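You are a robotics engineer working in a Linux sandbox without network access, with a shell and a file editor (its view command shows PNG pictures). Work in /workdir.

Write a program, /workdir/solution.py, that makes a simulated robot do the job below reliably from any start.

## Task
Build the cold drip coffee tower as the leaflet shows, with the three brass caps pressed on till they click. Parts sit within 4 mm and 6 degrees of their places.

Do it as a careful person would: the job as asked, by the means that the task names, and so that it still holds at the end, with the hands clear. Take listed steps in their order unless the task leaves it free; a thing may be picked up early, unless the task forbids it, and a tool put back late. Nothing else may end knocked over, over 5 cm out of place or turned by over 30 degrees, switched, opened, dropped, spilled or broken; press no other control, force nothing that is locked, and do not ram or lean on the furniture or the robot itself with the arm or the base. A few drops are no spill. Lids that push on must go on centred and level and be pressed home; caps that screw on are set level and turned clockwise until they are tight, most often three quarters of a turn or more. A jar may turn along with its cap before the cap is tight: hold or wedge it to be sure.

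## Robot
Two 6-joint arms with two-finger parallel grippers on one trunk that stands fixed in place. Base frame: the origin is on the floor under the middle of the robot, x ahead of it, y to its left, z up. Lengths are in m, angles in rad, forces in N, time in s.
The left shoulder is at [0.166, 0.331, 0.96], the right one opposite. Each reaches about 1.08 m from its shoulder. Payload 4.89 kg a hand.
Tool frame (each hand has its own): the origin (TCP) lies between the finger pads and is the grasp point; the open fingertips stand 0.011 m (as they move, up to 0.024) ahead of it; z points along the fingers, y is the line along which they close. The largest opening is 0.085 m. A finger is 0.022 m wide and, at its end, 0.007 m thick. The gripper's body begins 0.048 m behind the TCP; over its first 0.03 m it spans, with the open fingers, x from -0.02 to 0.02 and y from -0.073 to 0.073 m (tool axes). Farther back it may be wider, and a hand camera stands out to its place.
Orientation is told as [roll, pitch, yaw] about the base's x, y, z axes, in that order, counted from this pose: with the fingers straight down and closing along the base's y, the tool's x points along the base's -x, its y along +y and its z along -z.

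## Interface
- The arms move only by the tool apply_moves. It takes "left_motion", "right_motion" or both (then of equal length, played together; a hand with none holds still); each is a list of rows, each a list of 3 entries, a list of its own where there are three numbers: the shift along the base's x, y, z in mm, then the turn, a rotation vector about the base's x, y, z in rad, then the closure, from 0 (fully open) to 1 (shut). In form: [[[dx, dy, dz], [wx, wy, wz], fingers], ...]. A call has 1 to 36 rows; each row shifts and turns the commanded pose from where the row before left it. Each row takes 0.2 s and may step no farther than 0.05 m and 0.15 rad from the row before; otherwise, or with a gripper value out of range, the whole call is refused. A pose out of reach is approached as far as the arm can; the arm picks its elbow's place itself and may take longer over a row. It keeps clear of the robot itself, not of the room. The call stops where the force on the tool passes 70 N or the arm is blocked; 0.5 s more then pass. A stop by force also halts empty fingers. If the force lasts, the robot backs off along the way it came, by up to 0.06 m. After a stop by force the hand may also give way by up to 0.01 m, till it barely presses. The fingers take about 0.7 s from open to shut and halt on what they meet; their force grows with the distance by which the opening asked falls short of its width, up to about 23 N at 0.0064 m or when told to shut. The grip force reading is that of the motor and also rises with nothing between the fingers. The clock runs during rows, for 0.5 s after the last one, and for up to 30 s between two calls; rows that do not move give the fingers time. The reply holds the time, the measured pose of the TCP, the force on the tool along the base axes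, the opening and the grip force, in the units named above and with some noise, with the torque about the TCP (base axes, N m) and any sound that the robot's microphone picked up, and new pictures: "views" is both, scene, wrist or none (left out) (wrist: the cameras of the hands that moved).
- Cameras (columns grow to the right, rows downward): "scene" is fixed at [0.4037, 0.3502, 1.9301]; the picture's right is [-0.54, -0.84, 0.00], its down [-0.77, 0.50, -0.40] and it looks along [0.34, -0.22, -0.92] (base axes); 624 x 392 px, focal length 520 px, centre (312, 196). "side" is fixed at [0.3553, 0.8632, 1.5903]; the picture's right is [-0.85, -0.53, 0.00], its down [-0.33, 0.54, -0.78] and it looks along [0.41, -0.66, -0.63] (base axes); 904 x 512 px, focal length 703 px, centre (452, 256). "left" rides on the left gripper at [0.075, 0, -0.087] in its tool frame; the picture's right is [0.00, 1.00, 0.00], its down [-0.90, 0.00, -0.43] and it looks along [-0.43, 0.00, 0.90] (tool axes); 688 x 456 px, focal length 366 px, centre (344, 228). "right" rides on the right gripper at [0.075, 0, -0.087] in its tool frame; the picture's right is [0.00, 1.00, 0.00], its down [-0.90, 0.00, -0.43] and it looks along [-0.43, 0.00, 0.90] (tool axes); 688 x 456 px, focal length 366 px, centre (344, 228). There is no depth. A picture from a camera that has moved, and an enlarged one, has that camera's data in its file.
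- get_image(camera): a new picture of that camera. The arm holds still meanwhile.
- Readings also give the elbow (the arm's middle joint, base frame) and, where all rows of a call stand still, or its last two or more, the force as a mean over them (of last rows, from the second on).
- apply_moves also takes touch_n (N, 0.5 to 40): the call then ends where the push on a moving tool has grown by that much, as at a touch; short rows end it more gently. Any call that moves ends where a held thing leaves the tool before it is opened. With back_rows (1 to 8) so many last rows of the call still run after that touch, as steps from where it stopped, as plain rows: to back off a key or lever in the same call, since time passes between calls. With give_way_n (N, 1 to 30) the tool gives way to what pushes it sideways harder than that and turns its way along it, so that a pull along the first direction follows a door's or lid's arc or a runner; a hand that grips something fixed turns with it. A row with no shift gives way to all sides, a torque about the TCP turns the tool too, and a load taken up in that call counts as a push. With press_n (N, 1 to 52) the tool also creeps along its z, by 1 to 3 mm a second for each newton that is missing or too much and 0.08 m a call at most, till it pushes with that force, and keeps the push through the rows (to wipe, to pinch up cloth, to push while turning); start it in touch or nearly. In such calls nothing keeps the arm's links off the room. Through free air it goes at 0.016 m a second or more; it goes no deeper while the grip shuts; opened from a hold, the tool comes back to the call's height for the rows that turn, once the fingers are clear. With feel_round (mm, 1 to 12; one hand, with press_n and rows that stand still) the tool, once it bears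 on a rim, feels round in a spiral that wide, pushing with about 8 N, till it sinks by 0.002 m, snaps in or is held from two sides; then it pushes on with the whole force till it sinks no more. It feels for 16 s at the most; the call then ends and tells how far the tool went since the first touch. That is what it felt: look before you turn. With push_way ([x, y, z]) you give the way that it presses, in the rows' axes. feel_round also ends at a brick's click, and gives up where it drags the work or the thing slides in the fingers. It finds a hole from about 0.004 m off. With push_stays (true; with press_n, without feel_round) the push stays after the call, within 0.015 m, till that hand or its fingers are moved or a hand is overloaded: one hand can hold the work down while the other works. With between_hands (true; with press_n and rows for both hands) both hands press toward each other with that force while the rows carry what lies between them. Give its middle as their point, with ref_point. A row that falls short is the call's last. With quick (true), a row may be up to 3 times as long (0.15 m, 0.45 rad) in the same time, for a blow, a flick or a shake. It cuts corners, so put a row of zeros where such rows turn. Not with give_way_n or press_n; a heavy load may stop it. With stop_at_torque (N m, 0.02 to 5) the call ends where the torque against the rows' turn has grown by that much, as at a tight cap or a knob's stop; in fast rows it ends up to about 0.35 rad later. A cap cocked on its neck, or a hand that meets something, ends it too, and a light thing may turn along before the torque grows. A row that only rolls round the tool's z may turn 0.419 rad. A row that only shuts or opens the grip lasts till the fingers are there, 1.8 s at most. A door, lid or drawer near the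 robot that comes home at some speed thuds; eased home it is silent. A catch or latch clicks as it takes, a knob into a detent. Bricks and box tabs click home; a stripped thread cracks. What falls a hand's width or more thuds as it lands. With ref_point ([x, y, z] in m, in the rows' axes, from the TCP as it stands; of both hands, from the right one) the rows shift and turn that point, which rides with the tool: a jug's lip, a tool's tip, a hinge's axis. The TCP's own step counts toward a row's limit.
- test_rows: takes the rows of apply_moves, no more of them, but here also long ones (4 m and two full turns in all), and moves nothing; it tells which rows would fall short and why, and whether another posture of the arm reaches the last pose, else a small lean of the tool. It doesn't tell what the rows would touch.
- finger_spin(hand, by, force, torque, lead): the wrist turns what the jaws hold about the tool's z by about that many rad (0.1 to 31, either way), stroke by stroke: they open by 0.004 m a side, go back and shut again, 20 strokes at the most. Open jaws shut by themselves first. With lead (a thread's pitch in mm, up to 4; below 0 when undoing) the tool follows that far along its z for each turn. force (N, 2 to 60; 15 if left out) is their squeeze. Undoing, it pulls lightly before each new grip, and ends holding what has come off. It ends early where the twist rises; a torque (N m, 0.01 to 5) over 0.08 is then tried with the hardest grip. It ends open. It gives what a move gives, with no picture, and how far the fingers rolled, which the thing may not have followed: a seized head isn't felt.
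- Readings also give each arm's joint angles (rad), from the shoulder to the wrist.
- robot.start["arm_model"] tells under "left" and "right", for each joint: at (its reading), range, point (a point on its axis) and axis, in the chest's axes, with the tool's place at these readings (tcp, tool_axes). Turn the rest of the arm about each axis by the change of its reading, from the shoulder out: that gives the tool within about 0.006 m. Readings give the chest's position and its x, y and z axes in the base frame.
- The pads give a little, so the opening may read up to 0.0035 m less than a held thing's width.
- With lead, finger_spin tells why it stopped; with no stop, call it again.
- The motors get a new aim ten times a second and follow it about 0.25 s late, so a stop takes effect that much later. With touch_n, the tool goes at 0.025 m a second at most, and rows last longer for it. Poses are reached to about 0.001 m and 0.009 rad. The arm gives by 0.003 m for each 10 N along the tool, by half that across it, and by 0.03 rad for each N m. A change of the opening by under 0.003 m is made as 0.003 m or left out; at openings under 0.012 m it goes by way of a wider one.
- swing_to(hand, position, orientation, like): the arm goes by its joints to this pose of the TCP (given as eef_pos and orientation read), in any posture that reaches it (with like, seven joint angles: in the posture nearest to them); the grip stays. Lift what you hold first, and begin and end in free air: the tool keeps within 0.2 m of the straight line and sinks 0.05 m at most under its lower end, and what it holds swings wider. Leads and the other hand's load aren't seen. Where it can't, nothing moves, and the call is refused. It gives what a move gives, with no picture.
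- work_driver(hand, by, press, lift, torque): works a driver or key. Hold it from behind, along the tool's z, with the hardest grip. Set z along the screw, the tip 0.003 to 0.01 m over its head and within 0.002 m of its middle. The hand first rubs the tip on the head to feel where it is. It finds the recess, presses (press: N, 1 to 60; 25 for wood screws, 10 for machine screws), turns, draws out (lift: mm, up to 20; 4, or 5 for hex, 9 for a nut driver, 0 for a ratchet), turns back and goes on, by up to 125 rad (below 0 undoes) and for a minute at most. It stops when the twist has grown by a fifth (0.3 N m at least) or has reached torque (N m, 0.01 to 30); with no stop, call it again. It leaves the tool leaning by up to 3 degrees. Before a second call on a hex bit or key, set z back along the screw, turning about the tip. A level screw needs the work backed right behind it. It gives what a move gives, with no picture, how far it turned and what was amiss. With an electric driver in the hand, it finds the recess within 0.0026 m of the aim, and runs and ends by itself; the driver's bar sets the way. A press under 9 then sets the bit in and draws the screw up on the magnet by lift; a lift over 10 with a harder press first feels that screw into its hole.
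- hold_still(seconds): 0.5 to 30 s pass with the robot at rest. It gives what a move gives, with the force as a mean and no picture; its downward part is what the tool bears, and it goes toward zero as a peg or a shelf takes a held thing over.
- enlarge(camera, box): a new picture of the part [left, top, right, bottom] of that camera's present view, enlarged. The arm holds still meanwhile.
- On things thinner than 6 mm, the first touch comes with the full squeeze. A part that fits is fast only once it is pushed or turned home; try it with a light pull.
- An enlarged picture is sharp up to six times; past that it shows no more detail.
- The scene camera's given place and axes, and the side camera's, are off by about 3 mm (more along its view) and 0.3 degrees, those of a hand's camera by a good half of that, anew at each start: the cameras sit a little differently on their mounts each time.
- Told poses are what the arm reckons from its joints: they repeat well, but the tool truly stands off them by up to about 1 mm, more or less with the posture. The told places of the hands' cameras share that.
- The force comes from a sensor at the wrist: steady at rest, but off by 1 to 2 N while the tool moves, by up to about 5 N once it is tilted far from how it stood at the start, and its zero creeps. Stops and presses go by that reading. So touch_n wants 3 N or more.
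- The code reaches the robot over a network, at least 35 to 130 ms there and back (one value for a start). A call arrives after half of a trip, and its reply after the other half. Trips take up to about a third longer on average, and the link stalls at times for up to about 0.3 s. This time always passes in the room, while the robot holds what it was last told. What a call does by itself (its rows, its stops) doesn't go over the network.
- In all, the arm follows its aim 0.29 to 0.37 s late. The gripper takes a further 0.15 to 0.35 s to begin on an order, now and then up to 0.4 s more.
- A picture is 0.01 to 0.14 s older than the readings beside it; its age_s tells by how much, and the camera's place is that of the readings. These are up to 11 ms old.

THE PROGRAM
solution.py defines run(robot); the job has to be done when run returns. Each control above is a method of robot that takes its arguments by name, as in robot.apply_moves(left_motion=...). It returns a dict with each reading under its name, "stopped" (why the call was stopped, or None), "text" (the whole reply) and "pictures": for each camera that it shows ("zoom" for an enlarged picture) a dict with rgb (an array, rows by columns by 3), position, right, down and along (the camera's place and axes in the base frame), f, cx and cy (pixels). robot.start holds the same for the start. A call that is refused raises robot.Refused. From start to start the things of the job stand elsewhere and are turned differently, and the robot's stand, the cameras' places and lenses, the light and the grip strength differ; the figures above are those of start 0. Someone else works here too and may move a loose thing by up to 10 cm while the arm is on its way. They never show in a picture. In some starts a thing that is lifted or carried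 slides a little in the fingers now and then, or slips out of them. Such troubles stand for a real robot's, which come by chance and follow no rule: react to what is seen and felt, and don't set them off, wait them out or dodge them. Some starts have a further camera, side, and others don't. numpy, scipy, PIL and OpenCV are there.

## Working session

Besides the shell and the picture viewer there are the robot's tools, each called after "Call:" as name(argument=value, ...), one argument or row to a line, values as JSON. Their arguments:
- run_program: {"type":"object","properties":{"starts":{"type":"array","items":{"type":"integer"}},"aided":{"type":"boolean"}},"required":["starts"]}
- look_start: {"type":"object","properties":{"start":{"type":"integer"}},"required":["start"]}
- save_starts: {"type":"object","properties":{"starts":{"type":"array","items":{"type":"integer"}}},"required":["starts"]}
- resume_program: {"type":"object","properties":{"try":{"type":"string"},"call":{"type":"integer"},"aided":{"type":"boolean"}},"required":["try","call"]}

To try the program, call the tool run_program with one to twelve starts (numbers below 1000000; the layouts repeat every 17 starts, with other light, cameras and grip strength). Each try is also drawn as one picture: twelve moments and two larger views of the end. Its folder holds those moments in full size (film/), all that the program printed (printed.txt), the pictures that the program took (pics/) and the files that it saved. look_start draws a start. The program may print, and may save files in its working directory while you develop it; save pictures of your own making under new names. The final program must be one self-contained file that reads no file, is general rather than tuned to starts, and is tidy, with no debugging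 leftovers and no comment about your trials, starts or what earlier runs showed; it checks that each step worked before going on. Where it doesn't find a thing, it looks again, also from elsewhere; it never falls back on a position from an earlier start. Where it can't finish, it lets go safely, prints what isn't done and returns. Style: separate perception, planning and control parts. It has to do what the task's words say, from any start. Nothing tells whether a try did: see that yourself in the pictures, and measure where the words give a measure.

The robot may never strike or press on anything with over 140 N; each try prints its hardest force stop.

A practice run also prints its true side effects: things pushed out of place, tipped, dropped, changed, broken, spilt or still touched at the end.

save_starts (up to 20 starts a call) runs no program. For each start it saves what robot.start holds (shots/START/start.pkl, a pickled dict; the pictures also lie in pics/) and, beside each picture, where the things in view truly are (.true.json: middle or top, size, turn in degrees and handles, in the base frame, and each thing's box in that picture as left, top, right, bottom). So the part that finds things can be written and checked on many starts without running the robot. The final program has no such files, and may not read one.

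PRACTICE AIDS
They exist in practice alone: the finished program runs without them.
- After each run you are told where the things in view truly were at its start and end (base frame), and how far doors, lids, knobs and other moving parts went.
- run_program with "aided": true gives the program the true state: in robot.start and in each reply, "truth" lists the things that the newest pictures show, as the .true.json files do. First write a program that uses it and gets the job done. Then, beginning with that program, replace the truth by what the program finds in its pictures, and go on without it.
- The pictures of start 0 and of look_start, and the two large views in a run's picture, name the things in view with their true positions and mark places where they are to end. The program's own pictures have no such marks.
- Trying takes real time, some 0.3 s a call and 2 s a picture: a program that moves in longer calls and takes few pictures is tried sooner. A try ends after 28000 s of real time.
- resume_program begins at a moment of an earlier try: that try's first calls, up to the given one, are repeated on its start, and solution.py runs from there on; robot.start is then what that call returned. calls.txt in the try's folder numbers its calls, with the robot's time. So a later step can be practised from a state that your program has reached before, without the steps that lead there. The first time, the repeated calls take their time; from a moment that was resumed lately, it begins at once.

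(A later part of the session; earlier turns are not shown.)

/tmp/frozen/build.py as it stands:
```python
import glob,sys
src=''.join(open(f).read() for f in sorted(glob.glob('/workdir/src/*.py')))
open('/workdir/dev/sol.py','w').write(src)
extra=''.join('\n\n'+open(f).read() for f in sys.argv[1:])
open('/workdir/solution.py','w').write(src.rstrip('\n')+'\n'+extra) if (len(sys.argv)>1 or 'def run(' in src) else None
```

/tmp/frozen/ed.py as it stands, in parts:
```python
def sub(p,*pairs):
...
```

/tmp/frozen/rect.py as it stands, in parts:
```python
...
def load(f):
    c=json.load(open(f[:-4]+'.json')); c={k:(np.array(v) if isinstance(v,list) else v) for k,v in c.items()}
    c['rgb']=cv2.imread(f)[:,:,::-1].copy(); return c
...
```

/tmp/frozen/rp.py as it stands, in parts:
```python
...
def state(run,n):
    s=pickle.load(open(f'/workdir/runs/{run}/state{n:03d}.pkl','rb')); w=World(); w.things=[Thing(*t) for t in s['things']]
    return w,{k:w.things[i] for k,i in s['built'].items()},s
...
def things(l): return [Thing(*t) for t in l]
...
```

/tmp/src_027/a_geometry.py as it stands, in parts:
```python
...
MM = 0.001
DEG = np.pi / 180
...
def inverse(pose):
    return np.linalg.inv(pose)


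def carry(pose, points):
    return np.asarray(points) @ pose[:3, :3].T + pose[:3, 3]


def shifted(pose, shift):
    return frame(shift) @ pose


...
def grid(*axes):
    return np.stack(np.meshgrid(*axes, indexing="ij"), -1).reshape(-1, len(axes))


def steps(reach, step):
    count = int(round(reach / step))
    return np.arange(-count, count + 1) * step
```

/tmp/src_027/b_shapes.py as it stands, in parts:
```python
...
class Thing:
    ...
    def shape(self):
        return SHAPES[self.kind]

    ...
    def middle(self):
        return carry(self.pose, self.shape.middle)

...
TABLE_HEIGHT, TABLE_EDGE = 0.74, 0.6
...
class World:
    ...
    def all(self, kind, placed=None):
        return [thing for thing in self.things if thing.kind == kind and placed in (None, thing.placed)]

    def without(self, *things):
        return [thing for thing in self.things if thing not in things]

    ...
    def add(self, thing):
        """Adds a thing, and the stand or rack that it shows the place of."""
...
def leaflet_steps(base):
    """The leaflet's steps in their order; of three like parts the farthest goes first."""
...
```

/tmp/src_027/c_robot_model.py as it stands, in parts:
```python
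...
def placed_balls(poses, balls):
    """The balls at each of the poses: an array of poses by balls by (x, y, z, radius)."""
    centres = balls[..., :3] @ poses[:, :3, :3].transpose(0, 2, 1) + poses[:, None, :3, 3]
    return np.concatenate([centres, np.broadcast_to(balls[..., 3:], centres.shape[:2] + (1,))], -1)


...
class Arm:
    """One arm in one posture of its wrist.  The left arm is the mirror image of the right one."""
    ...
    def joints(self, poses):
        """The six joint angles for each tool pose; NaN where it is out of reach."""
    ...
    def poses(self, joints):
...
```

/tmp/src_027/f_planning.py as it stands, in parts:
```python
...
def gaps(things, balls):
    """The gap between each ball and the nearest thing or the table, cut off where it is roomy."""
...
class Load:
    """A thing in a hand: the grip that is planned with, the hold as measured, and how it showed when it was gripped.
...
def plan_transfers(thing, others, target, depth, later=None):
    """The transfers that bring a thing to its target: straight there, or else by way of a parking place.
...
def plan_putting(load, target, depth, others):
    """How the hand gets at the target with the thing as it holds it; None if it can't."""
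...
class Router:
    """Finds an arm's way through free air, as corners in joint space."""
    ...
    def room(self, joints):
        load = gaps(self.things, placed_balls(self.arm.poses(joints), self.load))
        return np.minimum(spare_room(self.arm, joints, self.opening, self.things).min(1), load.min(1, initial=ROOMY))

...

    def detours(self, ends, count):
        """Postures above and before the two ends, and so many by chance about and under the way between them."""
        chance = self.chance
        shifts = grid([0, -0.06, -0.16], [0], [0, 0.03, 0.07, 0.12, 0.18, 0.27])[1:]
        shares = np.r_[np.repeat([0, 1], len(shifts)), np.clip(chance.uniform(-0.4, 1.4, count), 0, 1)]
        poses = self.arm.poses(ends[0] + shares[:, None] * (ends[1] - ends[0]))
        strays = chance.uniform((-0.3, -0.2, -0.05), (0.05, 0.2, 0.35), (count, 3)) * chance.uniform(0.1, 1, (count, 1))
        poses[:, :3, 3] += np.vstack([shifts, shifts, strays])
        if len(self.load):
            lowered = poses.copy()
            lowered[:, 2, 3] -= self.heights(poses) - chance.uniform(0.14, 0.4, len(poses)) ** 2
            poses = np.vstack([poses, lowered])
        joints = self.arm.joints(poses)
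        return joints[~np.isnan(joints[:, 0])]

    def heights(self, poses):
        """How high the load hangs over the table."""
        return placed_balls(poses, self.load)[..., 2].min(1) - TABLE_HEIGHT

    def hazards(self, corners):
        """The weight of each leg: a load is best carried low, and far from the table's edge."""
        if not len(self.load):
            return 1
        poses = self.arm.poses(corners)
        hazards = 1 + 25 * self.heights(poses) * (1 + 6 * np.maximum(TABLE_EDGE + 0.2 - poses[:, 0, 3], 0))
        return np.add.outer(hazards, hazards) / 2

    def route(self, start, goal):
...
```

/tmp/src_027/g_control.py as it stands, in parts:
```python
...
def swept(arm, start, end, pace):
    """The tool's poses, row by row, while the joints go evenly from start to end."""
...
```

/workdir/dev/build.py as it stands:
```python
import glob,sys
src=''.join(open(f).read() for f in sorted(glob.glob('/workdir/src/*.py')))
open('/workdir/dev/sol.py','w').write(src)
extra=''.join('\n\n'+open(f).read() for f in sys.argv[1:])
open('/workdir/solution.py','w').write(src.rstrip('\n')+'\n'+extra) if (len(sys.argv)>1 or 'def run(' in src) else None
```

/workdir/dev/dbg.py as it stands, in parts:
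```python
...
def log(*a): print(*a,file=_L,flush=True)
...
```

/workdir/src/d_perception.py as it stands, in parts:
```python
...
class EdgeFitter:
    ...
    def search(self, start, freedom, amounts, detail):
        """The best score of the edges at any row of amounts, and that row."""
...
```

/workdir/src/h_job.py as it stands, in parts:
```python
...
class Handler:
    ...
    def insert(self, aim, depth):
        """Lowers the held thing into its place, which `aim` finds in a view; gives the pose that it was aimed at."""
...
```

```bash
cd /workdir && for f in runs/027_start4[0-8]/log.txt; do echo "== $f"; grep -n "left the tool\|SEARCH" $f | grep -v '!!' | cut -c1-200; done; grep -n "STEP\|plan \|left the tool" runs/027_start45/log.txt | cut -c1-200 | head -20; cat /tmp/r1.py; sed -n 1,60p src/c_robot_model.py
```

```text
== runs/027_start40/log.txt
258:    #330 t=889 {} | stopped in row 8 (right hand): the held thing left the tool {'heard': 'thud'} F [0.3, -0.7, 0.8] z 945.7
267:  SEARCH 337 cap from [712.9  80.9 757.9] looks 2 cpu 9 found [(array([917.9, 141. , 750.7]), 90)] truth []
== runs/027_start41/log.txt
8:    #27 t=68 {} | stopped in row 12 (right hand): the held thing left the tool {} F [1.0, 0.3, 1.6] z 875.2
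17:  SEARCH 33 carafe from [ 868.7 -140.6  804.9] looks 2 cpu 18 found [(array([ 858. , -208.6,  780.7]), 0)] truth []
238:  SEARCH 271 plate from [959.6 170.4 746. ] looks 2 cpu 11 found [(array([959.8, 169.6, 769.5]), 0)] truth []
247:  SEARCH 276 plate from [959.8 169.6 746. ] looks 2 cpu 11 found [(array([959.8, 169.7, 769.8]), 0)] truth []
260:  SEARCH 286 short post from [937.8 -45.  972. ] looks 2 cpu 12 found [(array([928.6, -40.9, 972.9]), 0)] truth []
== runs/027_start42/log.txt
163:    #211 t=562 {} | stopped in row 12 (left hand): the held thing left the tool {'heard': 'thud'} F [-0.1, -0.1, -3.3] z 956.7
172:  SEARCH 218 short post from [897.4 333.3 842.9] looks 2 cpu 13 found [(array([897.7, 384.9, 806. ]), 0)] truth []
== runs/027_start43/log.txt
347:  SEARCH 347 plate from [955.6 270.4 771. ] looks 2 cpu 10 found [(array([956.2, 269.9, 770.8]), 0)] truth []
== runs/027_start44/log.txt
== runs/027_start45/log.txt
50:    #79 t=225 {} | stopped in row 8 (left hand): the held thing left the tool {'heard': 'thud'} F [-0.9, 2.2, -1.4] z 1010.7
135:  SEARCH 86 long post from [802.6 479.9 831. ] looks 40 cpu 296 found [] truth []
== runs/027_start46/log.txt
== runs/027_start47/log.txt
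222:    #277 t=737 {} | stopped in row 7 (right hand): the held thing left the tool {} F [0.1, -0.5, 0.1] z 791.6
231:  SEARCH 284 cap from [ 714.9 -220.4  751.1] looks 2 cpu 11 found [(array([ 674.9, -219.5,  751. ]), 90)] truth []
241:    #303 t=821 {} | stopped in row 24 (right hand): the held thing left the tool {'heard': 'thud'} F [0.2, 1.1, -1.0] z 1041.1
254:  SEARCH 309 cap from [ 760.9 -168.2  757. ] looks 4 cpu 19 found [(array([ 845.9, -386.2,  751. ]), 90)] truth []
317:  SEARCH 395 stopper from [1038.7 -461.7  749.5] looks 2 cpu 12 found [(array([1039.2, -461.4,  749.6]), 0)] truth []
== runs/027_start48/log.txt
1:STEP carafe #16 t=23 real=118 cpu=23
2:  plan carafe [ 786.6 -150.9  781. ] l22/h86/1.7
17:STEP funnel #36 t=87 real=217 cpu=24
18:  plan funnel [ 951.2 -348.5  808. ] r12/h50/2.9
30:STEP long post 0 #53 t=132 real=319 cpu=29
31:  plan long post [776.1 489.9 831. ] l38/h101/1.8
43:STEP long post 2 #70 t=185 real=427 cpu=41
44:  plan long post [835.9 489.4 831. ] l22/h133/1.9
50:    #79 t=225 {} | stopped in row 8 (left hand): the held thing left the tool {'heard': 'thud'} F [-0.9, 2.2, -1.4] z 1010.7
51:  !! #79 the left hand didn't arrive (stopped in row 8 (left hand): the held thing left the tool; the commanded pose is now the measured one)
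import sys,time; sys.path.insert(0,'/workdir/dev')
from rp import *
np.set_printoptions(precision=3,suppress=True,linewidth=170)
def diag(router,start,goal):
    ends=np.array([start,goal]); rooms=router.room(ends); print('rooms',rooms/MM,'joints',ends)
    print('poses',router.arm.poses(ends)[:,:3,3],router.arm.poses(ends)[:,:3,2])
    t0=time.time(); r=router.route(start,goal); print('route',r is not None and len(r),'%.1fs'%(time.time()-t0))
    if r is not None: print(router.arm.poses(r)[:,:3,3])
    return r
w,built,s=state('026_start30',478); st=leaflet_steps(built['base'])[-2]; th=w.all('stopper')[0]
p=plan_transfers(th,w.without(th),st.target(built),st.depth*MM); a=p[0].pick; arm=p[0].arm
print(a.empty_way,a.opening,a.leeway)
goal=arm.joints(shifted(a.tool,a.empty_way)[None])[0]; start=arm.joints(WAITING['right'][None])[0]
for _ in range(3): diag(Router(arm,w.things,a.opening),start,goal)
w,built,s=state('026_start32',448); st=leaflet_steps(built['base'])[-1]; th=w.all('needle')[0]
p=plan_transfers(th,w.without(th),st.target(built),st.depth*MM); a=p[0].pick; arm=p[0].arm; t=p[0]
print(a.loaded_way,a.opening,a.leeway,t.target[:3,3],t.target[:3,2])
load=Load(th,arm,t.grip,inverse(a.meant),.5,np.zeros(3)); b=plan_putting(load,t.target,t.depth,w.without(th))
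start=arm.joints(shifted(a.tool,a.loaded_way)[None])[0]; goal=arm.joints(shifted(b.tool,b.loaded_way)[None])[0]
for _ in range(3): diag(Router(arm,w.without(th),t.grip.width,carry(inverse(load.hold),th.shape.skin)),start,goal)
# ============================================================================
# The robot's shape and kinematics
# ============================================================================

FULL_OPENING = 0.0852
FINGERS_DOWN = np.diag([-1.0, 1.0, -1.0])
CAMERA_PITCH = 25.49 * DEG
# The hand camera in the tool frame; its axes are the picture's right, its down and the view.
CAMERA_MOUNT = frame((0.075, 0, -0.087), np.array([
    [0, -np.cos(CAMERA_PITCH), -np.sin(CAMERA_PITCH)], [1, 0, 0],
    [0, -np.sin(CAMERA_PITCH), np.cos(CAMERA_PITCH)]]))


def fingertip(opening):
    """How far the fingertips stand ahead of the TCP."""
    return np.sqrt(0.05715 ** 2 - (opening / 2 - 0.0055) ** 2) - 0.0325


def pad_gap(thing, tool, opening):
    """The gap between a thing and the nearer pad's face; below zero where it is pressed in."""
    faces = grid(steps(11, 1.375) * MM, [-opening / 2, opening / 2], fingertip(opening) - np.r_[0:37:2] * MM)
    return thing.shape.distance(carry(inverse(thing.pose) @ tool, faces), 5 * MM).min()


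@cache
def hand_balls(opening):
    """Balls (x, y, z, radius) that fill the hand, in the tool frame; the pads' come first."""
    half, tip = opening / 2 / MM, fingertip(opening) / MM
    pads = [(x, half + 3.7, tip - back, 3.7) for x in (-7.3, -2.4, 2.4, 7.3) for back in (3.7, 9, 15, 22, 29, 35)]
    pads += [(x, half + y, tip - 0.5, 0.5) for x in (-10.5, 10.5) for y in (0.5, 6.5)]
    links = [(x, half + 9, tip - back, 5) for x in (-3.5, 3.5) for back in (10, 18, 26, 34)]
    elbow = np.array([np.interp(half, (0, 12, 28, 43), (56, 59, 63, 64)),
                      np.interp(half, (0, 12, 28, 43), (-64, -69, -78, -87))])
    knuckle, heel = np.array([half + 25, tip - 49]), np.array([half + 8, tip - 44])
    for x in (-8, 8):
        links += [(x, *(knuckle + share * (elbow - knuckle)), 7.5) for share in np.linspace(0, 1, 5)]
        links += [(x, *(heel + knuckle) / 2, 7.5)]
        links += [(1.5 * x, *(heel + share * ([13, -78] - heel)), 7.5) for share in np.linspace(0, 0.75, 4)]
    body = [(x, y, -59, 11) for x in (-9, 9) for y in (-13, 0, 13)]
    body += [(0, y, -80, 21) for y in (-24, 0, 24)] + [(0, y, -82, 13) for y in (-48, 48)]
    body += [(x, y, -112, 15) for x, y, _ in circle(25, 0, 8)]
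    body += [(0, 0, z, 42) for z in (-140, -170, -200, -230, -255, -274)]
    body += [(x, y, -285, 22) for x, y, _ in circle(25, 0, 6)]
    body += [(x, y, z, 10) for x in (-36, -46) for y in (-7, 7) for z in (-90, -102, -114)]
    body += [(79, 0, -100, 23), (58, 0, -112, 11), (45, 0, -119, 11)]
    mirrored = [[(x, side * y, z, r) for side in (1, -1) for x, y, z, r in balls] for balls in (pads, links)]
    return np.array(mirrored[0] + mirrored[1] + body) * MM


PAD_BALLS = 56


def placed_balls(poses, balls):
    """The balls at each of the poses: an array of poses by balls by (x, y, z, radius)."""
    centres = balls[..., :3] @ poses[:, :3, :3].transpose(0, 2, 1) + poses[:, None, :3, 3]
    return np.concatenate([centres, np.broadcast_to(balls[..., 3:], centres.shape[:2] + (1,))], -1)


@dataclass(frozen=True)
class Arm:
```

View /workdir/runs/027_start45/film.png

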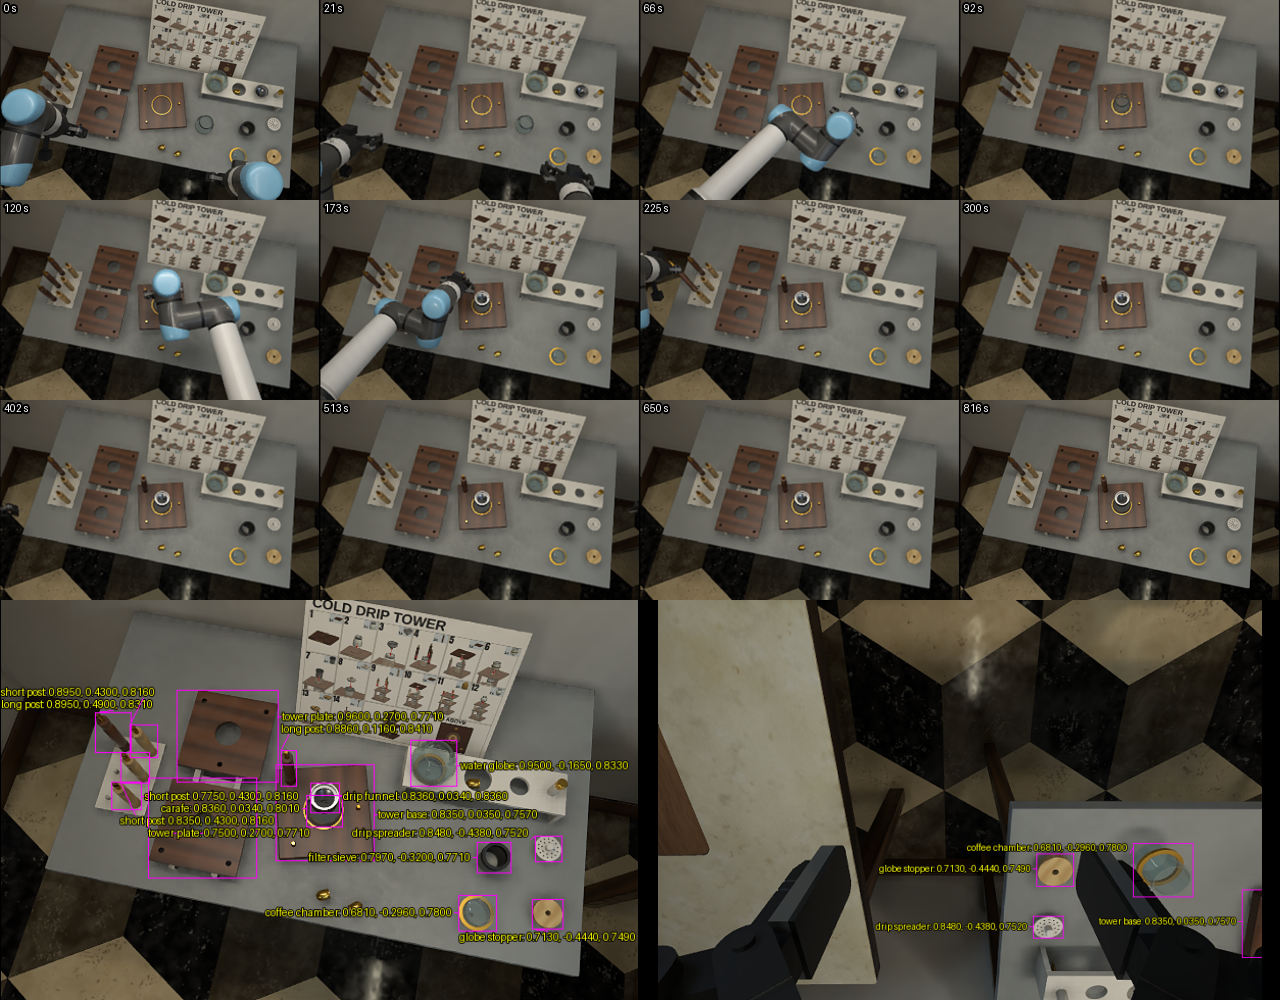

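```bash
cd /workdir && python dev/build.py dev/dbg.py >/dev/null; cat > /tmp/r5.py <<'E'
"""collect carry problems from logged runs"""
import sys,time,re; sys.path.insert(0,'/workdir/dev')
from rp import *
P=[]
for run in ['027_start%d'%k for k in (37,38,39,40,42,44,46,47,48)]:
    L=open(f'/workdir/runs/{run}/log.txt').read(); seen=set()
    for name,n in re.findall(r'STEP (.*) #(\d+)',L):
        if name in seen: continue
        seen.add(name)
        w,built,s=state(run,int(n)); st=[x for x in leaflet_steps(built['base']) if x.name==name][0]
        target=st.target(built); th=min(w.all(st.kind,placed=False),key=lambda e:e.middle[0])
        p=plan_transfers(th,w.without(th),target,st.depth*MM)
        if not p: continue
        t=p[0]; a=t.pick; load=Load(th,t.arm,t.grip,inverse(a.meant),.5,np.zeros(3)); b=plan_putting(load,t.target,t.depth,w.without(th))
        if not b: continue
        P.append(dict(run=run,name=name,kind=st.kind,arm=(t.arm.hand,t.arm.flipped),start=t.arm.joints(shifted(a.tool,a.loaded_way)[None])[0],goal=t.arm.joints(shifted(b.tool,b.loaded_way)[None])[0],others=[(x.kind,x.pose) for x in w.without(th)],width=t.grip.width,skin=carry(inverse(load.hold),th.shape.skin)))
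    print(run,len(P),flush=True)
pickle.dump(P,open('/tmp/carries.pkl','wb'))
E
cat > /tmp/r6.py <<'E'
import sys,time,re; sys.path.insert(0,'/workdir/dev')
from rp import *
from collections import defaultdict
P=pickle.load(open('/tmp/carries.pkl','rb')); S=defaultdict(list); sel=sys.argv[1] if len(sys.argv)>1 else ''
for p in P:
    if not re.search(sel,p['kind']): continue
    arm=Arm(*p['arm']); r=Router(arm,things(p['others']),p['width'],p['skin']); t0=time.time(); c=r.route(p['start'],p['goal']); dt=time.time()-t0
    if c is None: print('none',p['run'],p['name']); continue
    T=np.array(sum((swept(arm,a,b,0.5) for a,b in zip(c,c[1:])),[])); h=r.heights(T)/MM
    mid=placed_balls(T,r.load)[...,:3].mean(1); near=(mid[:,1]>0.36)|(mid[:,0]<0.7)|(mid[:,1]<-0.42)
    S[p['kind']].append((len(T),h.mean(),h.max(),near.sum(),h[near].max(initial=0),dt,len(c)))
for k,v in S.items():
    v=np.array(v); print('%-11s n %d rows %.0f  mean h %.0f  max h %.0f | near-edge rows %.0f max h there'%(k,len(v),*v[:,:4].mean(0)),np.round(np.percentile(v[:,4],[25,50,75,100])),'cpu %.1f max %.1f corners %.1f'%(v[:,5].mean(),v[:,5].max(),v[:,6].mean()))
E
OMP_NUM_THREADS=1 python /tmp/r5.py | tail -1; OMP_NUM_THREADS=1 python /tmp/r6.py
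```

```text
027_start48 171
carafe      n 9 rows 18  mean h 48  max h 63 | near-edge rows 2 max h there [ 0.  0. 36. 99.] cpu 0.7 max 6.1 corners 2.7
funnel      n 9 rows 29  mean h 133  max h 156 | near-edge rows 0 max h there [0. 0. 0. 0.] cpu 2.0 max 3.6 corners 3.7
long post   n 27 rows 39  mean h 71  max h 111 | near-edge rows 16 max h there [ 54. 120. 145. 184.] cpu 10.8 max 24.2 corners 5.0
plate       n 18 rows 32  mean h 149  max h 190 | near-edge rows 0 max h there [0. 0. 0. 0.] cpu 1.1 max 3.7 corners 3.3
chamber     n 9 rows 28  mean h 150  max h 197 | near-edge rows 0 max h there [ 0.  0.  0. 61.] cpu 0.9 max 1.3 corners 3.8
sieve       n 9 rows 31  mean h 152  max h 232 | near-edge rows 2 max h there [  0.  36.  85. 145.] cpu 0.7 max 2.4 corners 3.9
spreader    n 9 rows 32  mean h 128  max h 234 | near-edge rows 1 max h there [ 0.  0. 36. 53.] cpu 1.6 max 9.8 corners 4.0
short post  n 27 rows 29  mean h 132  max h 214 | near-edge rows 5 max h there [ 48.  55.  73. 104.] cpu 1.3 max 7.8 corners 3.5
cap         n 27 rows 53  mean h 133  max h 305 | near-edge rows 9 max h there [  0.  39.  55. 136.] cpu 2.7 max 10.4 corners 4.8
globe       n 9 rows 28  mean h 247  max h 330 | near-edge rows 0 max h there [0. 0. 0. 0.] cpu 1.0 max 2.6 corners 3.7
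stopper     n 9 rows 38  mean h 242  max h 422 | near-edge rows 2 max h there [ 0. 35. 44. 50.] cpu 1.1 max 3.9 corners 4.1
needle      n 9 rows 38  mean h 245  max h 406 | near-edge rows 1 max h there [  0.   0.   0. 124.] cpu 0.3 max 0.6 corners 4.0
```

```bash
cd /workdir && diff -r src /tmp/src_027 | head -40; grep -n "TABLE_EDGE\|TABLE_HEIGHT =" src/a_geometry.py src/b_shapes.py; sed -n 222,375p src/b_shapes.py
```

```text
diff -r src/d_perception.py /tmp/src_027/d_perception.py
174,175c174
<     Without being moved, the things may seem wider by about `swell`, and higher by about `rise`;
<     boards, whose size shows their height well, by six times that.
---
>     Without being moved, the things may seem wider by about `swell`, and higher by about `rise`.
179,180c178
<         self.parts, self.views, self.others, self.swell = parts, views, list(others), swell
<         self.rise = rise * (6 if any(part.kind.startswith(("base", "plate")) for part in parts) else 1)
---
>         self.parts, self.views, self.others, self.swell, self.rise = parts, views, list(others), swell, rise
diff -r src/e_finding.py /tmp/src_027/e_finding.py
217,218c217
<         fit = whole.fit(resting(thing.moved(fit.motion), 0.8), 3, 1.0 * MM, fit.motion)
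<         yield fit, score * fit.support
---
>         yield whole.fit(resting(thing.moved(fit.motion), 0.8), 3, 1.0 * MM, fit.motion), score
diff -r src/h_job.py /tmp/src_027/h_job.py
276c276
<                 return target
---
>                 return tool @ inverse(hold)
src/b_shapes.py:279:TABLE_HEIGHT, TABLE_EDGE = 0.74, 0.6
# For the things that aren't round: the turn about the upright after which they look much the same.
YAW_PERIODS = {"base": np.pi / 2, "plate": np.pi / 2, "glass rack": np.pi, "post rack": np.pi, "stand": np.pi,
               "leaflet": 2 * np.pi}


@cache
def rest_pose(kind, lean=0):
    """The pose of a thing that rests on a level at this lean (degrees), with its middle over the origin."""
    pose, shape = turn(Y * lean * DEG), SHAPES[kind]
    return shifted(pose, -carry(pose, shape.hull)[:, 2].min() * Z - carry(pose, shape.middle) * [1, 1, 0])


# The leans (degrees) at which things come to rest on a level after a fall, the likeliest first.
REST_LEANS = {"long post": (90, 0), "short post": (90, 0), "carafe": (102, 90, 0, 180), "funnel": (48, 180, 0),
              "chamber": (75, 102, 60, 180, 0), "sieve": (85, 0, 180), "spreader": (0, 145, 180), "cap": (90, 0),
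              "globe": (68, 80, 110, 180, 0), "stopper": (0, 180, 90), "needle": (86, 0), "plate": (0,), "base": (0,)}


@dataclass(eq=False)
class Thing:
    kind: str
    pose: np.ndarray
    placed: bool = False

    @property
    def shape(self):
        return SHAPES[self.kind]

    @property
    def position(self):
        return self.pose[:3, 3]

    @property
    def middle(self):
        return carry(self.pose, self.shape.middle)

    @property
    def bottom(self):
        return carry(self.pose, self.shape.hull)[:, 2].min()

    def moved(self, motion):
        return Thing(self.kind, motion @ self.pose)


def distance_to(things, points, within, opaque=False):
    """The signed distance of each point from the nearest thing, cut off at `within`."""
    distance, (x, y, z) = np.full(len(points), float(within)), points.T.copy()
    for thing in things:
        box = carry(thing.pose, thing.shape.box)
        low, high = box.min(0) - within, box.max(0) + within
        near = np.flatnonzero((z < high[2]) & (y > low[1]) & (y < high[1]) & (x > low[0]) & (x < high[0]))
        if len(near):
            local = (points[near] - thing.position) @ thing.pose[:3, :3]
            distance[near] = np.minimum(distance[near], thing.shape.distance(local, within, opaque))
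    return distance


TABLE_HEIGHT, TABLE_EDGE = 0.74, 0.6


def let_down(thing, others, most):
    """The thing after a straight fall of at most so far, till it bears on the table or on one of the others."""
    falls = np.arange(0, most, 0.5 * MM)
    points = (carry(thing.pose, thing.shape.skin) - np.outer(falls, Z)[:, None]).reshape(-1, 3)
    room = np.minimum(distance_to(others, points, 2 * MM), points[:, 2] - TABLE_HEIGHT).reshape(len(falls), -1).min(1)
    return thing.moved(frame(-Z * falls[np.cumprod(room > min(room[0], 0) - 0.3 * MM).sum() - 1]))


# What is to be found, in the order in which one thing's pixels are best told from the next one's.
KIT = {"base": 1, "plate": 2, "leaflet": 1, "glass rack": 1, "short post": 3, "long post": 3, "globe": 1,
       "funnel": 1, "needle": 1, "sieve": 1, "chamber": 1, "carafe": 1, "stopper": 1, "spreader": 1, "cap": 3}
FIXTURES = ("leaflet", "glass rack", "post rack", "stand")


class World:
    """The things on the table as far as they are known, and the lost ones as they would lie after a straight fall."""

    def __init__(self, things=()):
        self.things, self.lost = list(things), []

    def all(self, kind, placed=None):
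        return [thing for thing in self.things if thing.kind == kind and placed in (None, thing.placed)]

    def without(self, *things):
        return [thing for thing in self.things if thing not in things]

    def missing(self):
        return {kind: count - len(self.all(kind)) for kind, count in KIT.items() if len(self.all(kind)) < count}

    def lose(self, thing):
        self.things.remove(thing)
        self.lost.append(let_down(thing, self.things, 0.4))

    def free_slots(self, kind):
        """The empty places in racks and on stands that are made for this kind of thing."""
        if kind == "plate":
            slots = [stand.pose @ frame(Z * STAND_HEIGHT * MM) for stand in self.all("stand")]
        elif kind.endswith("post"):
            slots = [rack.pose @ frame(np.array(slot) * MM) for rack in self.all("post rack") for slot in POST_SLOTS]
        elif kind in RACK_SLOTS:
            slots = [rack.pose @ frame(np.array(RACK_SLOTS[kind]) * MM) for rack in self.all("glass rack")]
        else:
            slots = []
        taken = [thing.position for thing in self.things if thing.kind not in FIXTURES]
        return [slot for slot in slots if all(norm(position - slot[:3, 3]) > 20 * MM for position in taken)]

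    def add(self, thing):
        """Adds a thing, and the stand or rack that it shows the place of."""
        self.things.append(thing)
        on_stand = abs(thing.position[2] - TABLE_HEIGHT - STAND_HEIGHT * MM) < 5 * MM
        if thing.kind == "plate" and on_stand and len(self.all("stand")) < KIT["plate"]:
            self.things.append(Thing("stand", upright(np.r_[thing.position[:2], TABLE_HEIGHT], yaw_of(thing.pose) + np.pi / 2)))
        posts = self.all("long post") + self.all("short post")
        if len(posts) == len(POST_SLOTS) and not self.all("post rack"):
            places = np.array([post.position[:2] for post in posts])
            lengthwise = np.linalg.svd(places - places.mean(0))[2][0]
            self.things.append(Thing("post rack", upright(np.r_[places.mean(0), TABLE_HEIGHT], np.arctan2(*lengthwise[::-1]))))


@dataclass(frozen=True)
class Step:
    """A step of the leaflet: a kind of part, what bears it, its foot's place on that (mm) and how deep it goes in."""
    name: str
    kind: str
    bearers: tuple
    seat: tuple
    depth: float

    def target(self, built):
        """The part's pose in the tower, from the parts built in so far."""
        feet = np.array([carry(built[name].pose, np.array(self.seat) * MM) for name in self.bearers])
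        if len(feet) == 1:
            return upright(feet[0])
        holes = np.array(PINS) * MM @ [1, 1j]
        yaw = np.angle(np.vdot(holes - holes.mean(), feet[:, :2] @ [1, 1j]))
        return upright(feet.mean(0), yaw) @ frame((-holes.mean().real, -holes.mean().imag, 0))


def leaflet_steps(base):
    """The leaflet's steps in their order; of three like parts the farthest goes first."""
    corners = sorted(range(3), key=lambda k: -carry(base.pose, np.r_[PINS[k], 0] * MM)[0])
    return [Step("carafe", "carafe", ("base",), (0, 0, 20), 4),
            Step("funnel", "funnel", ("carafe",), (0, 0, 56), 26),
            *[Step(f"long post {k}", "long post", ("base",), (*PINS[k], 20), 15) for k in corners],
            Step("lower plate", "plate", tuple(f"long post {k}" for k in range(3)), (0, 0, 135), 27),
            Step("chamber", "chamber", ("lower plate",), (0, 0, -33), 45),
            Step("sieve", "sieve", ("chamber",), (0, 0, 30), 50),
            Step("spreader", "spreader", ("sieve",), (0, 0, 55), 7),
            *[Step(f"short post {k}", "short post", (f"long post {k}",), (0, 0, 147), 15) for k in corners],
            Step("upper plate", "plate", tuple(f"short post {k}" for k in range(3)), (0, 0, 105), 27),
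            *[Step(f"cap {k}", "cap", (f"short post {k}",), (0, 0, 117), 15) for k in corners],
            Step("globe", "globe", ("upper plate",), (0, 0, -22), 34),
            Step("stopper", "stopper", ("globe",), (0, 0, 115), 7),
            Step("needle", "needle", ("stopper",), (0, 0, -81), 100)]
```

```bash
cd /workdir && python - <<'E'
import sys; sys.path.insert(0,'dev')
from ed import sub
sub('src/b_shapes.py',('TABLE_HEIGHT, TABLE_EDGE = 0.74, 0.6\n','# The height of the table top, the x of its near edge, and the y of its sides.\nTABLE_HEIGHT, TABLE_EDGE, TABLE_SIDE = 0.74, 0.6, 0.6\n'))
sub('src/f_planning.py',
('''        load = gaps(self.things, placed_balls(self.arm.poses(joints), self.load))
''','''        load = gaps(self.things, placed_balls(self.arm.poses(joints), self.load)) + 2 * MM
'''),
(('''    def detours(self, ends, count):''','''        shares = np.r_['''),
'''    def detours(self, ends, count):
        """Postures about the two ends, and so many by chance about and under the way between them."""
        chance = self.chance
        shifts = grid([0, -0.06, -0.16], [0], [0, 0.03, 0.07, 0.12, 0.18, 0.27])[1:]
        if len(self.load):
            shifts = np.vstack([shifts, grid(steps(0.14, 0.04), steps(0.11, 0.11), [0.012])])
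'''),
('''        hazards = 1 + 25 * self.heights(poses) * (1 + 6 * np.maximum(TABLE_EDGE + 0.2 - poses[:, 0, 3], 0))
''','''        inland = np.minimum(poses[:, 0, 3] - TABLE_EDGE, TABLE_SIDE - np.abs(poses[:, 1, 3]))
        hazards = 1 + 25 * self.heights(poses) * (1 + 12 * np.maximum(0.2 - inland, 0))
'''))
E
sed -n '/def detours/,/def heights/p' src/f_planning.py; grep -n "def steps" -A5 src/a_geometry.py; cat dev/ed.py
```

```text
    def detours(self, ends, count):
        """Postures about the two ends, and so many by chance about and under the way between them."""
        chance = self.chance
        shifts = grid([0, -0.06, -0.16], [0], [0, 0.03, 0.07, 0.12, 0.18, 0.27])[1:]
        if len(self.load):
            shifts = np.vstack([shifts, grid(steps(0.14, 0.04), steps(0.11, 0.11), [0.012])])
        shares = np.r_[np.repeat([0, 1], len(shifts)), np.clip(chance.uniform(-0.4, 1.4, count), 0, 1)]
        poses = self.arm.poses(ends[0] + shares[:, None] * (ends[1] - ends[0]))
        strays = chance.uniform((-0.3, -0.2, -0.05), (0.05, 0.2, 0.35), (count, 3)) * chance.uniform(0.1, 1, (count, 1))
        poses[:, :3, 3] += np.vstack([shifts, shifts, strays])
        if len(self.load):
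            lowered = poses.copy()
            lowered[:, 2, 3] -= self.heights(poses) - chance.uniform(0.14, 0.4, len(poses)) ** 2
            poses = np.vstack([poses, lowered])
        joints = self.arm.joints(poses)
        return joints[~np.isnan(joints[:, 0])]

    def heights(self, poses):
99:def steps(reach, step):
100-    count = int(round(reach / step))
101-    return np.arange(-count, count + 1) * step
102-
103-
def sub(p,*pairs):
    p='/workdir/'+p; s=open(p).read()
    for a,b in pairs:
        if isinstance(a,tuple):
            i=s.index(a[0]); j=s.index(a[1],i) if a[1] else len(s); s=s[:i]+b+s[j:]
        else:
            assert a in s,(p,a[:70]); s=s.replace(a,b)
    open(p,'w').write(s)
```

```bash
cd /workdir && python dev/build.py dev/dbg.py >/dev/null; OMP_NUM_THREADS=1 python /tmp/r6.py post
```

```text
long post   n 27 rows 37  mean h 62  max h 88 | near-edge rows 14 max h there [ 58.  68.  93. 162.] cpu 7.0 max 21.2 corners 5.0
short post  n 27 rows 32  mean h 121  max h 214 | near-edge rows 5 max h there [ 46.  51.  53. 145.] cpu 1.9 max 11.5 corners 4.2
```

```bash
cd /workdir && cat > /tmp/r7.py <<'E'
import sys,time,re; sys.path.insert(0,'/workdir/dev')
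from rp import *
P=pickle.load(open('/tmp/carries.pkl','rb'))
for p in [p for p in P if p['kind']=='long post'][:15]:
    arm=Arm(*p['arm']); r=Router(arm,things(p['others']),p['width'],p['skin']); c=r.route(p['start'],p['goal'])
    T=arm.poses(c); mid=placed_balls(T,r.load)[...,:3].mean(1); hold=inverse(T[0])
    print(p['run'][-2:],' '.join('(%.0f,%.0f,h%.0f)'%(*(m[:2]/MM),h/MM) for m,h in zip(mid,r.heights(T))),'tcp over foot %.0f'%((T[0,2,3]-TABLE_HEIGHT-r.heights(T)[0])/MM),'tilt %.0f'%(np.arccos(-T[0,2,2])/DEG))
E
OMP_NUM_THREADS=1 python /tmp/r7.py
```

```text
37 (774,541,h46) (806,495,h67) (795,433,h54) (875,304,h45) (925,79,h56) tcp over foot 133 tilt 22
37 (834,540,h46) (799,505,h97) (827,342,h59) (786,149,h56) tcp over foot 101 tilt 38
37 (894,541,h46) (918,526,h86) (934,431,h54) (875,273,h49) (855,131,h150) (785,9,h126) (785,9,h56) tcp over foot 101 tilt 38
38 (775,489,h46) (726,469,h22) (735,379,h58) (840,306,h52) (964,-15,h56) tcp over foot 101 tilt 38
38 (835,489,h46) (811,495,h82) (795,379,h58) (878,114,h56) tcp over foot 101 tilt 38
38 (895,490,h46) (935,490,h58) (935,380,h58) (840,155,h60) (812,22,h38) (825,-32,h56) tcp over foot 101 tilt 38
39 (774,489,h46) (802,460,h72) (780,228,h55) (931,85,h34) (952,61,h56) tcp over foot 133 tilt 22
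39 (834,489,h46) (801,498,h64) (796,303,h102) (822,47,h32) (824,-28,h56) tcp over foot 101 tilt 38
39 (894,489,h46) (934,489,h51) (934,379,h58) (804,110,h56) tcp over foot 101 tilt 38
40 (775,440,h46) (752,430,h62) (735,330,h37) (815,330,h58) (934,16,h35) (921,-31,h56) tcp over foot 132 tilt 30
40 (835,440,h46) (818,439,h47) (804,384,h122) (827,262,h63) (823,74,h40) (750,-88,h30) (792,-117,h56) tcp over foot 101 tilt 38
40 (895,440,h46) (869,408,h67) (855,330,h58) (815,132,h47) (775,22,h56) tcp over foot 101 tilt 38
42 (775,490,h46) (742,457,h38) (747,382,h56) (795,329,h50) (930,48,h56) tcp over foot 133 tilt 22
42 (835,489,h46) (795,489,h58) (808,419,h69) (820,286,h49) (800,133,h56) tcp over foot 101 tilt 38
42 (895,489,h46) (935,489,h58) (935,379,h58) (838,118,h94) (809,62,h95) (784,-6,h56) tcp over foot 101 tilt 38
```

```bash
cd /workdir && grep -n -B8 -A14 "didn't arrive (None)" runs/027_start48/log.txt | cut -c1-190 | head -60; sed -n 286,300p runs/027_start48/calls.txt; sed -n 60,137p src/c_robot_model.py; grep -c "arrive (None)" runs/02[3-7]*/log.txt | grep -v ":0"
```

```text
224-      fit_illusion right29 cap 1 d [ 1.6  0.1 -1.1] w0.0 sup 0.77 n 66 lean 90.0 
225-      hand right30 cap 1 d [-0.1 -0.1 -0.3] w0.2 sup 0.74 n 38 lean 89.8 
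226-      SLID right31 cap 1 d [ 3.8 -1.  11.4] w41.9 sup 0.95 n 47 lean 41.8 
227-      fit_bearers right31 cap 5 d [0.2 0.7 0. ] w0.1 sup 0.74 n 369 lean 0.0 
228-      fit_bearers right31 short post 1 d [-0.  -0.2  0. ] w0.0 sup 0.65 n 89 lean 0.0 
229-      hand right32 cap 1 d [ 0.9 -0.1 -0.2] w0.1 sup 0.94 n 47 lean 0.4 
230-      fit_bearers right32 cap 5 d [0.1 0.9 0. ] w0.2 sup 0.85 n 103 lean 0.0 
231-      fit_bearers right32 short post 1 d [0. 0. 0.] w0.0 sup 0.00 n 0 lean 0.0 
232:  !! #292 the right hand didn't arrive (None)
233:  !! #294 the right hand didn't arrive (None)
234-      hand right33 cap 1 d [-0.2  0.1 -0.8] w0.2 sup 0.87 n 47 lean 55.0 
235-    #301 t=788 {'touch_n': 5} | stopped in row 11 (right hand): touch {} F [1.0, 1.7, 0.5] z 768.5
236-    lowered to -1.7 lateral [0.9 0.8]
237-      verify right34 cap 1 d [ 3.2 -0.9  0.1] w1.7 sup 0.52 n 56 lean 55.1 
238-  look [865.3  38.7 762.3] 104 ('right35', array([ 748.4, -164.8,  928.5])) {}
239-      verify right35 base 1 d [-0.7 -1.1  0. ] w0.0 sup 0.60 n 175 lean 0.0 
240-  look [814.1 125.4 981.5] 30 ('left63', array([ 740.1,  125.5, 1187.3])) {}
241-      verify left63 short post 1 d [-0.3  0.4  0. ] w0.0 sup 0.68 n 94 lean 0.0 
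242-STEP cap 0 #310 t=810 real=1860 cpu=99
243-  plan cap [663.2  -0.9 757.2] r30/h31/3.1
244-      pre c0.97 right36 cap 1 d [ 5.9 -4.7 -0.1] w1.8 sup 0.69 n 0 lean 55.1 
245-STEP cap 0 #314 t=822 real=1879 cpu=100
246-  plan cap [669.1  -5.6 757.1] r30/h31/3.1
247-      pre c0.97 right37 cap 1 d [ 0.2  0.1 -0.1] w0.6 sup 0.68 n 0 lean 55.1 
286 733.3 s apply_moves
287 740.8 s apply_moves
288 747.3 s apply_moves
289 748.2 s apply_moves
290 753.9 s apply_moves
291 754.8 s apply_moves
292 756.3 s apply_moves
293 757.8 s apply_moves
294 766.1 s apply_moves
295 767.6 s apply_moves
296 771.5 s apply_moves
297 779.0 s apply_moves
298 782.5 s apply_moves
299 783.4 s apply_moves
300 785.2 s apply_moves
class Arm:
    """One arm in one posture of its wrist.  The left arm is the mirror image of the right one."""
    hand: str
    flipped: bool = False

    SHOULDER = np.array([0.06, -0.42, 0.96])
    UPPER_ARM, FOREARM, ASIDE, WRIST, HAND = 0.425, 0.392, 0.134, 0.1, 0.242
    LIMITS = np.array([(-2.9, 2.9), (-1.6, 1.9), (0.2, 2.75), (-1.1, 4.7), (-2.85, 2.85), (-2.98, 2.98)]).T

    @property
    def mirror(self):
        return np.diag([1, 1 if self.hand == "right" else -1, 1, 1.0])

    @property
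    def threshold(self):
        """Joint angles in free air, from which the wrist is swung into its other posture."""
        return np.array([-0.75, 0.0, 1.6, 0.2, -0.55 if self.flipped else 0.55, 0.0])

    @staticmethod
    def plane(swing):
        """The level directions along and across the arm."""
        along = np.stack([np.cos(swing), np.sin(swing), 0 * swing], -1)
        return along, np.cross(Z, along)

    def joints(self, poses):
        """The six joint angles for each tool pose; NaN where it is out of reach."""
        poses, sign = self.mirror @ poses @ self.mirror, -1 if self.flipped else 1
        side, pointing = poses[:, :3, 0], poses[:, :3, 2]
        wrist = poses[:, :3, 3] - self.HAND * pointing - self.SHOULDER
        with np.errstate(invalid="ignore"):
            swing = np.arctan2(wrist[:, 1], wrist[:, 0]) - np.arcsin(self.ASIDE / norm(wrist[:, :2]))
            along, across = self.plane(swing)
            slope = np.arctan2(np.sum(pointing * along, 1), pointing[:, 2]) % (2 * np.pi) - sign * np.pi / 2
            link = np.sin(slope)[:, None] * along + np.cos(slope)[:, None] * Z
            out, up = np.sum((wrist - self.WRIST * link) * along, 1), (wrist - self.WRIST * link)[:, 2]
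            bend = (out ** 2 + up ** 2 - self.UPPER_ARM ** 2 - self.FOREARM ** 2) / (2 * self.UPPER_ARM * self.FOREARM)
            elbow = np.arccos(bend)
            lift = np.arctan2(out, up) - np.arctan2(self.FOREARM * np.sin(elbow), self.UPPER_ARM + self.FOREARM * bend)
            roll = np.arctan2(np.sum(side * np.cross(link, pointing), 1), -np.sum(side * link, 1))
            joints = np.c_[swing, lift, elbow, lift + elbow + np.pi / 2 - slope,
                           sign * np.arccos(np.sum(pointing * across, 1)), roll]
        allowed = np.all((joints > self.LIMITS[0]) & (joints < self.LIMITS[1]), 1) & (np.abs(joints[:, 4]) > 0.3)
        return np.where(allowed[:, None], joints, np.nan)

    def chain(self, joints):
        """The directions of the upper arm, the forearm, the wrist's link and across the arm."""
        along, across = self.plane(joints[:, 0])
        lift, elbow, pitch = joints[:, 1:4].T
        slopes = lift, lift + elbow, lift + elbow + np.pi / 2 - pitch
        return *(np.sin(slope)[:, None] * along + np.cos(slope)[:, None] * Z for slope in slopes), across

    def poses(self, joints):
        upper, fore, link, across = self.chain(joints)
        yaw, roll = joints[:, 4:5], joints[:, 5:6]
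        pointing = np.cos(yaw) * across + np.sin(yaw) * np.cross(across, link)
        side = np.sin(roll) * np.cross(link, pointing) - np.cos(roll) * link
        poses = np.tile(np.eye(4), (len(joints), 1, 1))
        poses[:, :3] = np.stack([side, np.cross(pointing, side), pointing,
                                 self.SHOULDER + self.UPPER_ARM * upper + self.FOREARM * fore + self.ASIDE * across
                                 + self.WRIST * link + self.HAND * pointing], -1)
        return self.mirror @ poses @ self.mirror

    def balls(self, joints):
        """Balls that fill the arm's links, for each set of joint angles; the wrist's come last."""
        rim = circle(0.025, 0, 6)[:, :2]
        shares = [(s, 0, 0, 0.138, 0, 0.062) for s in np.linspace(0.2, 1, 6)] + [(1, 0, 0, 0.06, 0, 0.062)]
        shares += [(1, s, 0, 0.007, 0, 0.06 if s < 0.1 else 0.044) for s in np.linspace(0, 1, 10)]
        shares += [(1, 1, 0, aside, 0, 0.044) for aside in (-0.015, 0.05, 0.09)]
        shares += [(1, 1, up / self.WRIST, -0.036, out, 0.022) for up, out in rim]
        shares += [(1, 1, -0.036 / self.WRIST, self.ASIDE + aside, out, 0.022) for aside, out in rim]
        shares += [(1, 1, s, self.ASIDE, 0, 0.044) for s in (-0.15, 0.25, 0.65, 1)]
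        shares = np.array(shares) * [self.UPPER_ARM, self.FOREARM, self.WRIST, 1, 1, 1]
        *_, link, across = chain = self.chain(joints)
        centres = self.SHOULDER + np.einsum("bk,knj->nbj", shares[:, :5], [*chain, np.cross(across, link)])
        radii = np.broadcast_to(shares[:, 5:], centres.shape[:2] + (1,))
        return np.concatenate([centres @ self.mirror[:3, :3], radii], -1)


runs/025_start16/log.txt:1
runs/025_start4/log.txt:1
runs/027_start48/log.txt:2
```

```bash
cd /workdir && grep -n -B8 -A8 "isn't between the fingers" runs/027_start47/log.txt | cut -c1-190; grep -n "STEP stopper" -A40 runs/027_start43/log.txt | cut -c1-170 | head -60; ls runs/027_start48 runs/027_start48/pics | head -60
```

```text
303-      fit_bearers right59 plate 1 d [ 0.  -0.4  0. ] w0.0 sup 0.83 n 99 lean 0.0 
304-    #385 t=1054 {'touch_n': 5} | stopped in row 23 (right hand): touch {} F [0.0, 0.3, 0.4] z 1122.1
305-    lowered to -0.2 lateral [-0.4 -0.5]
306-      verify right60 globe 1 d [-0.  -0.1  0. ] w0.0 sup 0.68 n 330 lean 0.0 
307-STEP stopper #388 t=1059 real=2273 cpu=151
308-  plan stopper [1039.1 -461.6  749.5] r16/h32/6.2
309-      pre c0.98 right61 stopper 1 d [-0.4 -0.   0. ] w0.0 sup 0.75 n 0 lean 0.0 
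310-      grasp right62 stopper 1 d [ 1. -0.  0.] w0.0 sup 0.32 n 25 lean 0.0 
311:  !! #394 the stopper isn't between the fingers
312-  look [1042. -459.  752.] 20 ('right63', array([ 996.1, -383.1,  993.8])) {'stopper': 1}
313-      best [1038.8 -461.8  748.7] lean 0 97(10)
314-  look [1038.1 -463.5  748.7] 27 ('right64', array([ 965.8, -589.4,  938.6])) {'stopper': 1}
315-      best [1039.5 -461.2  748.6] lean 0 96(10) 102(10)
316-      sight stopper [1039.2 -461.4  749.6] lean 0 yaw 0 sup 0.78 col 0.98 ov 0.95 
317-  SEARCH 395 stopper from [1038.7 -461.7  749.5] looks 2 cpu 12 found [(array([1039.2, -461.4,  749.6]), 0)] truth []
318-STEP stopper #401 t=1102 real=2337 cpu=166
319-  plan stopper [1039.2 -461.4  749.6] r20/h32/5.8
446:STEP stopper #465 t=1244 real=2522 cpu=151
447-  plan stopper [ 709.3 -321.3  749.5] l30/h28/3.3
448-      pre c0.98 left106 stopper 1 d [-2.3  3.2  0. ] w0.0 sup 0.73 n 0 lean 0.0 
449-      grasp left107 stopper 1 d [-0.1  1.8  0. ] w0.0 sup 0.34 n 155 lean 0.0 
450-    shut #473 56.0 39.3
451-      fit_illusion left107 stopper 1 d [ 1.6 -1.5 -1.1] w0.0 sup 0.31 n 155 lean 0.0 
452-      hand left108 stopper 1 d [-0.  -0.  -1.3] w0.5 sup 0.64 n 130 lean 0.5 
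453-      hand left109 stopper 1 d [ 0.  -0.  -1.3] w0.6 sup 0.71 n 130 lean 0.5 
454-      fit_bearers left109 globe 1 d [-1.3  0.2  0. ] w0.0 sup 0.47 n 317 lean 0.0 
455-      fit_bearers left109 globe 1 d [-0.1  0.   0. ] w0.0 sup 0.55 n 316 lean 0.0 
456-    #479 t=1285 {'touch_n': 5} | stopped in row 10 (left hand): touch {} F [-0.1, 0.7, 0.7] z 1138.7
457-    lowered to 5.4 lateral [ 0.4 -0. ]
458-      hand left110 stopper 1 d [ 0.2 -0.  -1.2] w0.1 sup 0.66 n 130 lean 0.7 
459-      fit_bearers left110 globe 1 d [-1.1  0.2  0. ] w0.0 sup 0.39 n 305 lean 0.0 
460-      fit_bearers left110 globe 1 d [-0.1  0.   0. ] w0.0 sup 0.40 n 305 lean 0.0 
461-    #483 t=1292 {'touch_n': 5} | stopped in row 12 (left hand): touch {} F [-0.1, 1.2, 0.3] z 1137.8
462-    lowered to 4.6 lateral [-0.4  0.1]
463-      hand left111 stopper 1 d [ 0.  -0.  -0.3] w0.3 sup 0.46 n 129 lean 0.6 
464-      fit_bearers left111 globe 1 d [-1.   0.2  0. ] w0.0 sup 0.38 n 305 lean 0.0 
465-      fit_bearers left111 globe 1 d [-0.1  0.   0. ] w0.0 sup 0.39 n 305 lean 0.0 
466-    #487 t=1299 {'touch_n': 5} | stopped in row 11 (left hand): touch {} F [0.0, 1.5, 0.5] z 1138.6
467-    lowered to 6.2 lateral [-0.3 -0.3]
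468-      hand left112 stopper 1 d [ 0.1 -0.  -0.3] w0.3 sup 0.46 n 129 lean 0.1 
469-      fit_bearers left112 globe 1 d [-0.9  0.1  0. ] w0.0 sup 0.38 n 307 lean 0.0 
470-      fit_bearers left112 globe 1 d [-0.1  0.   0. ] w0.0 sup 0.39 n 307 lean 0.0 
471-    #491 t=1306 {'touch_n': 5} | stopped in row 15 (left hand): touch {} F [-1.3, 0.3, -0.5] z 1132.0
472-    lowered to -0.4 lateral [-0.7  0.2]
473-      verify left113 stopper 1 d [ 0.2 -0.1  0. ] w0.0 sup 0.66 n 147 lean 0.0 
474-STEP needle #494 t=1312 real=2642 cpu=153
475-  plan needle [ 948.9 -414.8  803. ] r38/h130/4.0
476-      pre c0.90 right47 needle 1 d [0.2 0.7 0. ] w0.0 sup 0.86 n 0 lean 0.0 
477-      grasp right48 needle 1 d [-0.1  0.1  0. ] w0.0 sup 0.82 n 54 lean 0.0 
478-    shut #502 19.5 39.7
479-      fit_illusion right48 needle 1 d [-0.2  0.1  0.2] w0.0 sup 0.82 n 54 lean 0.0 
480-      hand right49 needle 1 d [ 0.7 -0.1 -0.2] w0.3 sup 0.91 n 90 lean 0.2 
481-      hand right50 needle 1 d [ 0.5  0.4 -0.1] w0.2 sup 0.92 n 90 lean 0.4 
482-      fit_bearers right50 stopper 9 d [ 3.6 -1.3  0. ] w0.0 sup 0.47 n 201 lean 0.0 
483-      fit_bearers right50 stopper 1 d [ 0.2 -0.   0. ] w0.0 sup 0.84 n 104 lean 0.0 
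484-    #510 t=1359 {'touch_n': 5} | stopped in row 20 (right hand): touch {} F [-0.2, 0.1, 1.9] z 1154.0
485-    lowered to 0.1 lateral [-0.4  0.1]
486-      verify right51 needle 1 d [-0.1  0.3  0. ] w0.0 sup 0.84 n 99 lean 0.0 
runs/027_start48:
calls.txt
film
film.png
log.txt
pics
printed.txt
recs.pkl
solution.py
state016.pkl
state036.pkl
state052.pkl
state070.pkl
state085.pkl
state101.pkl
state119.pkl
state140.pkl
state157.pkl
state174.pkl
state191.pkl
state206.pkl
state222.pkl
state238.pkl
state256.pkl
state277.pkl
state310.pkl
state314.pkl
state341.pkl
state358.pkl
state374.pkl
state391.pkl

runs/027_start48/pics:
000_left.json
000_left.png
000_right.json
000_right.png
000_scene.json
000_scene.png
000_side.json
000_side.png
002_scene.json
002_scene.png
003_left.json
003_left.png
004_right.json
004_right.png
006_left.json
006_left.png
008_right.json
008_right.png
010_left.json
010_left.png
011_right.json
011_right.png
014_left.json
014_left.png
015_right.json
015_right.png
018_left.json
```

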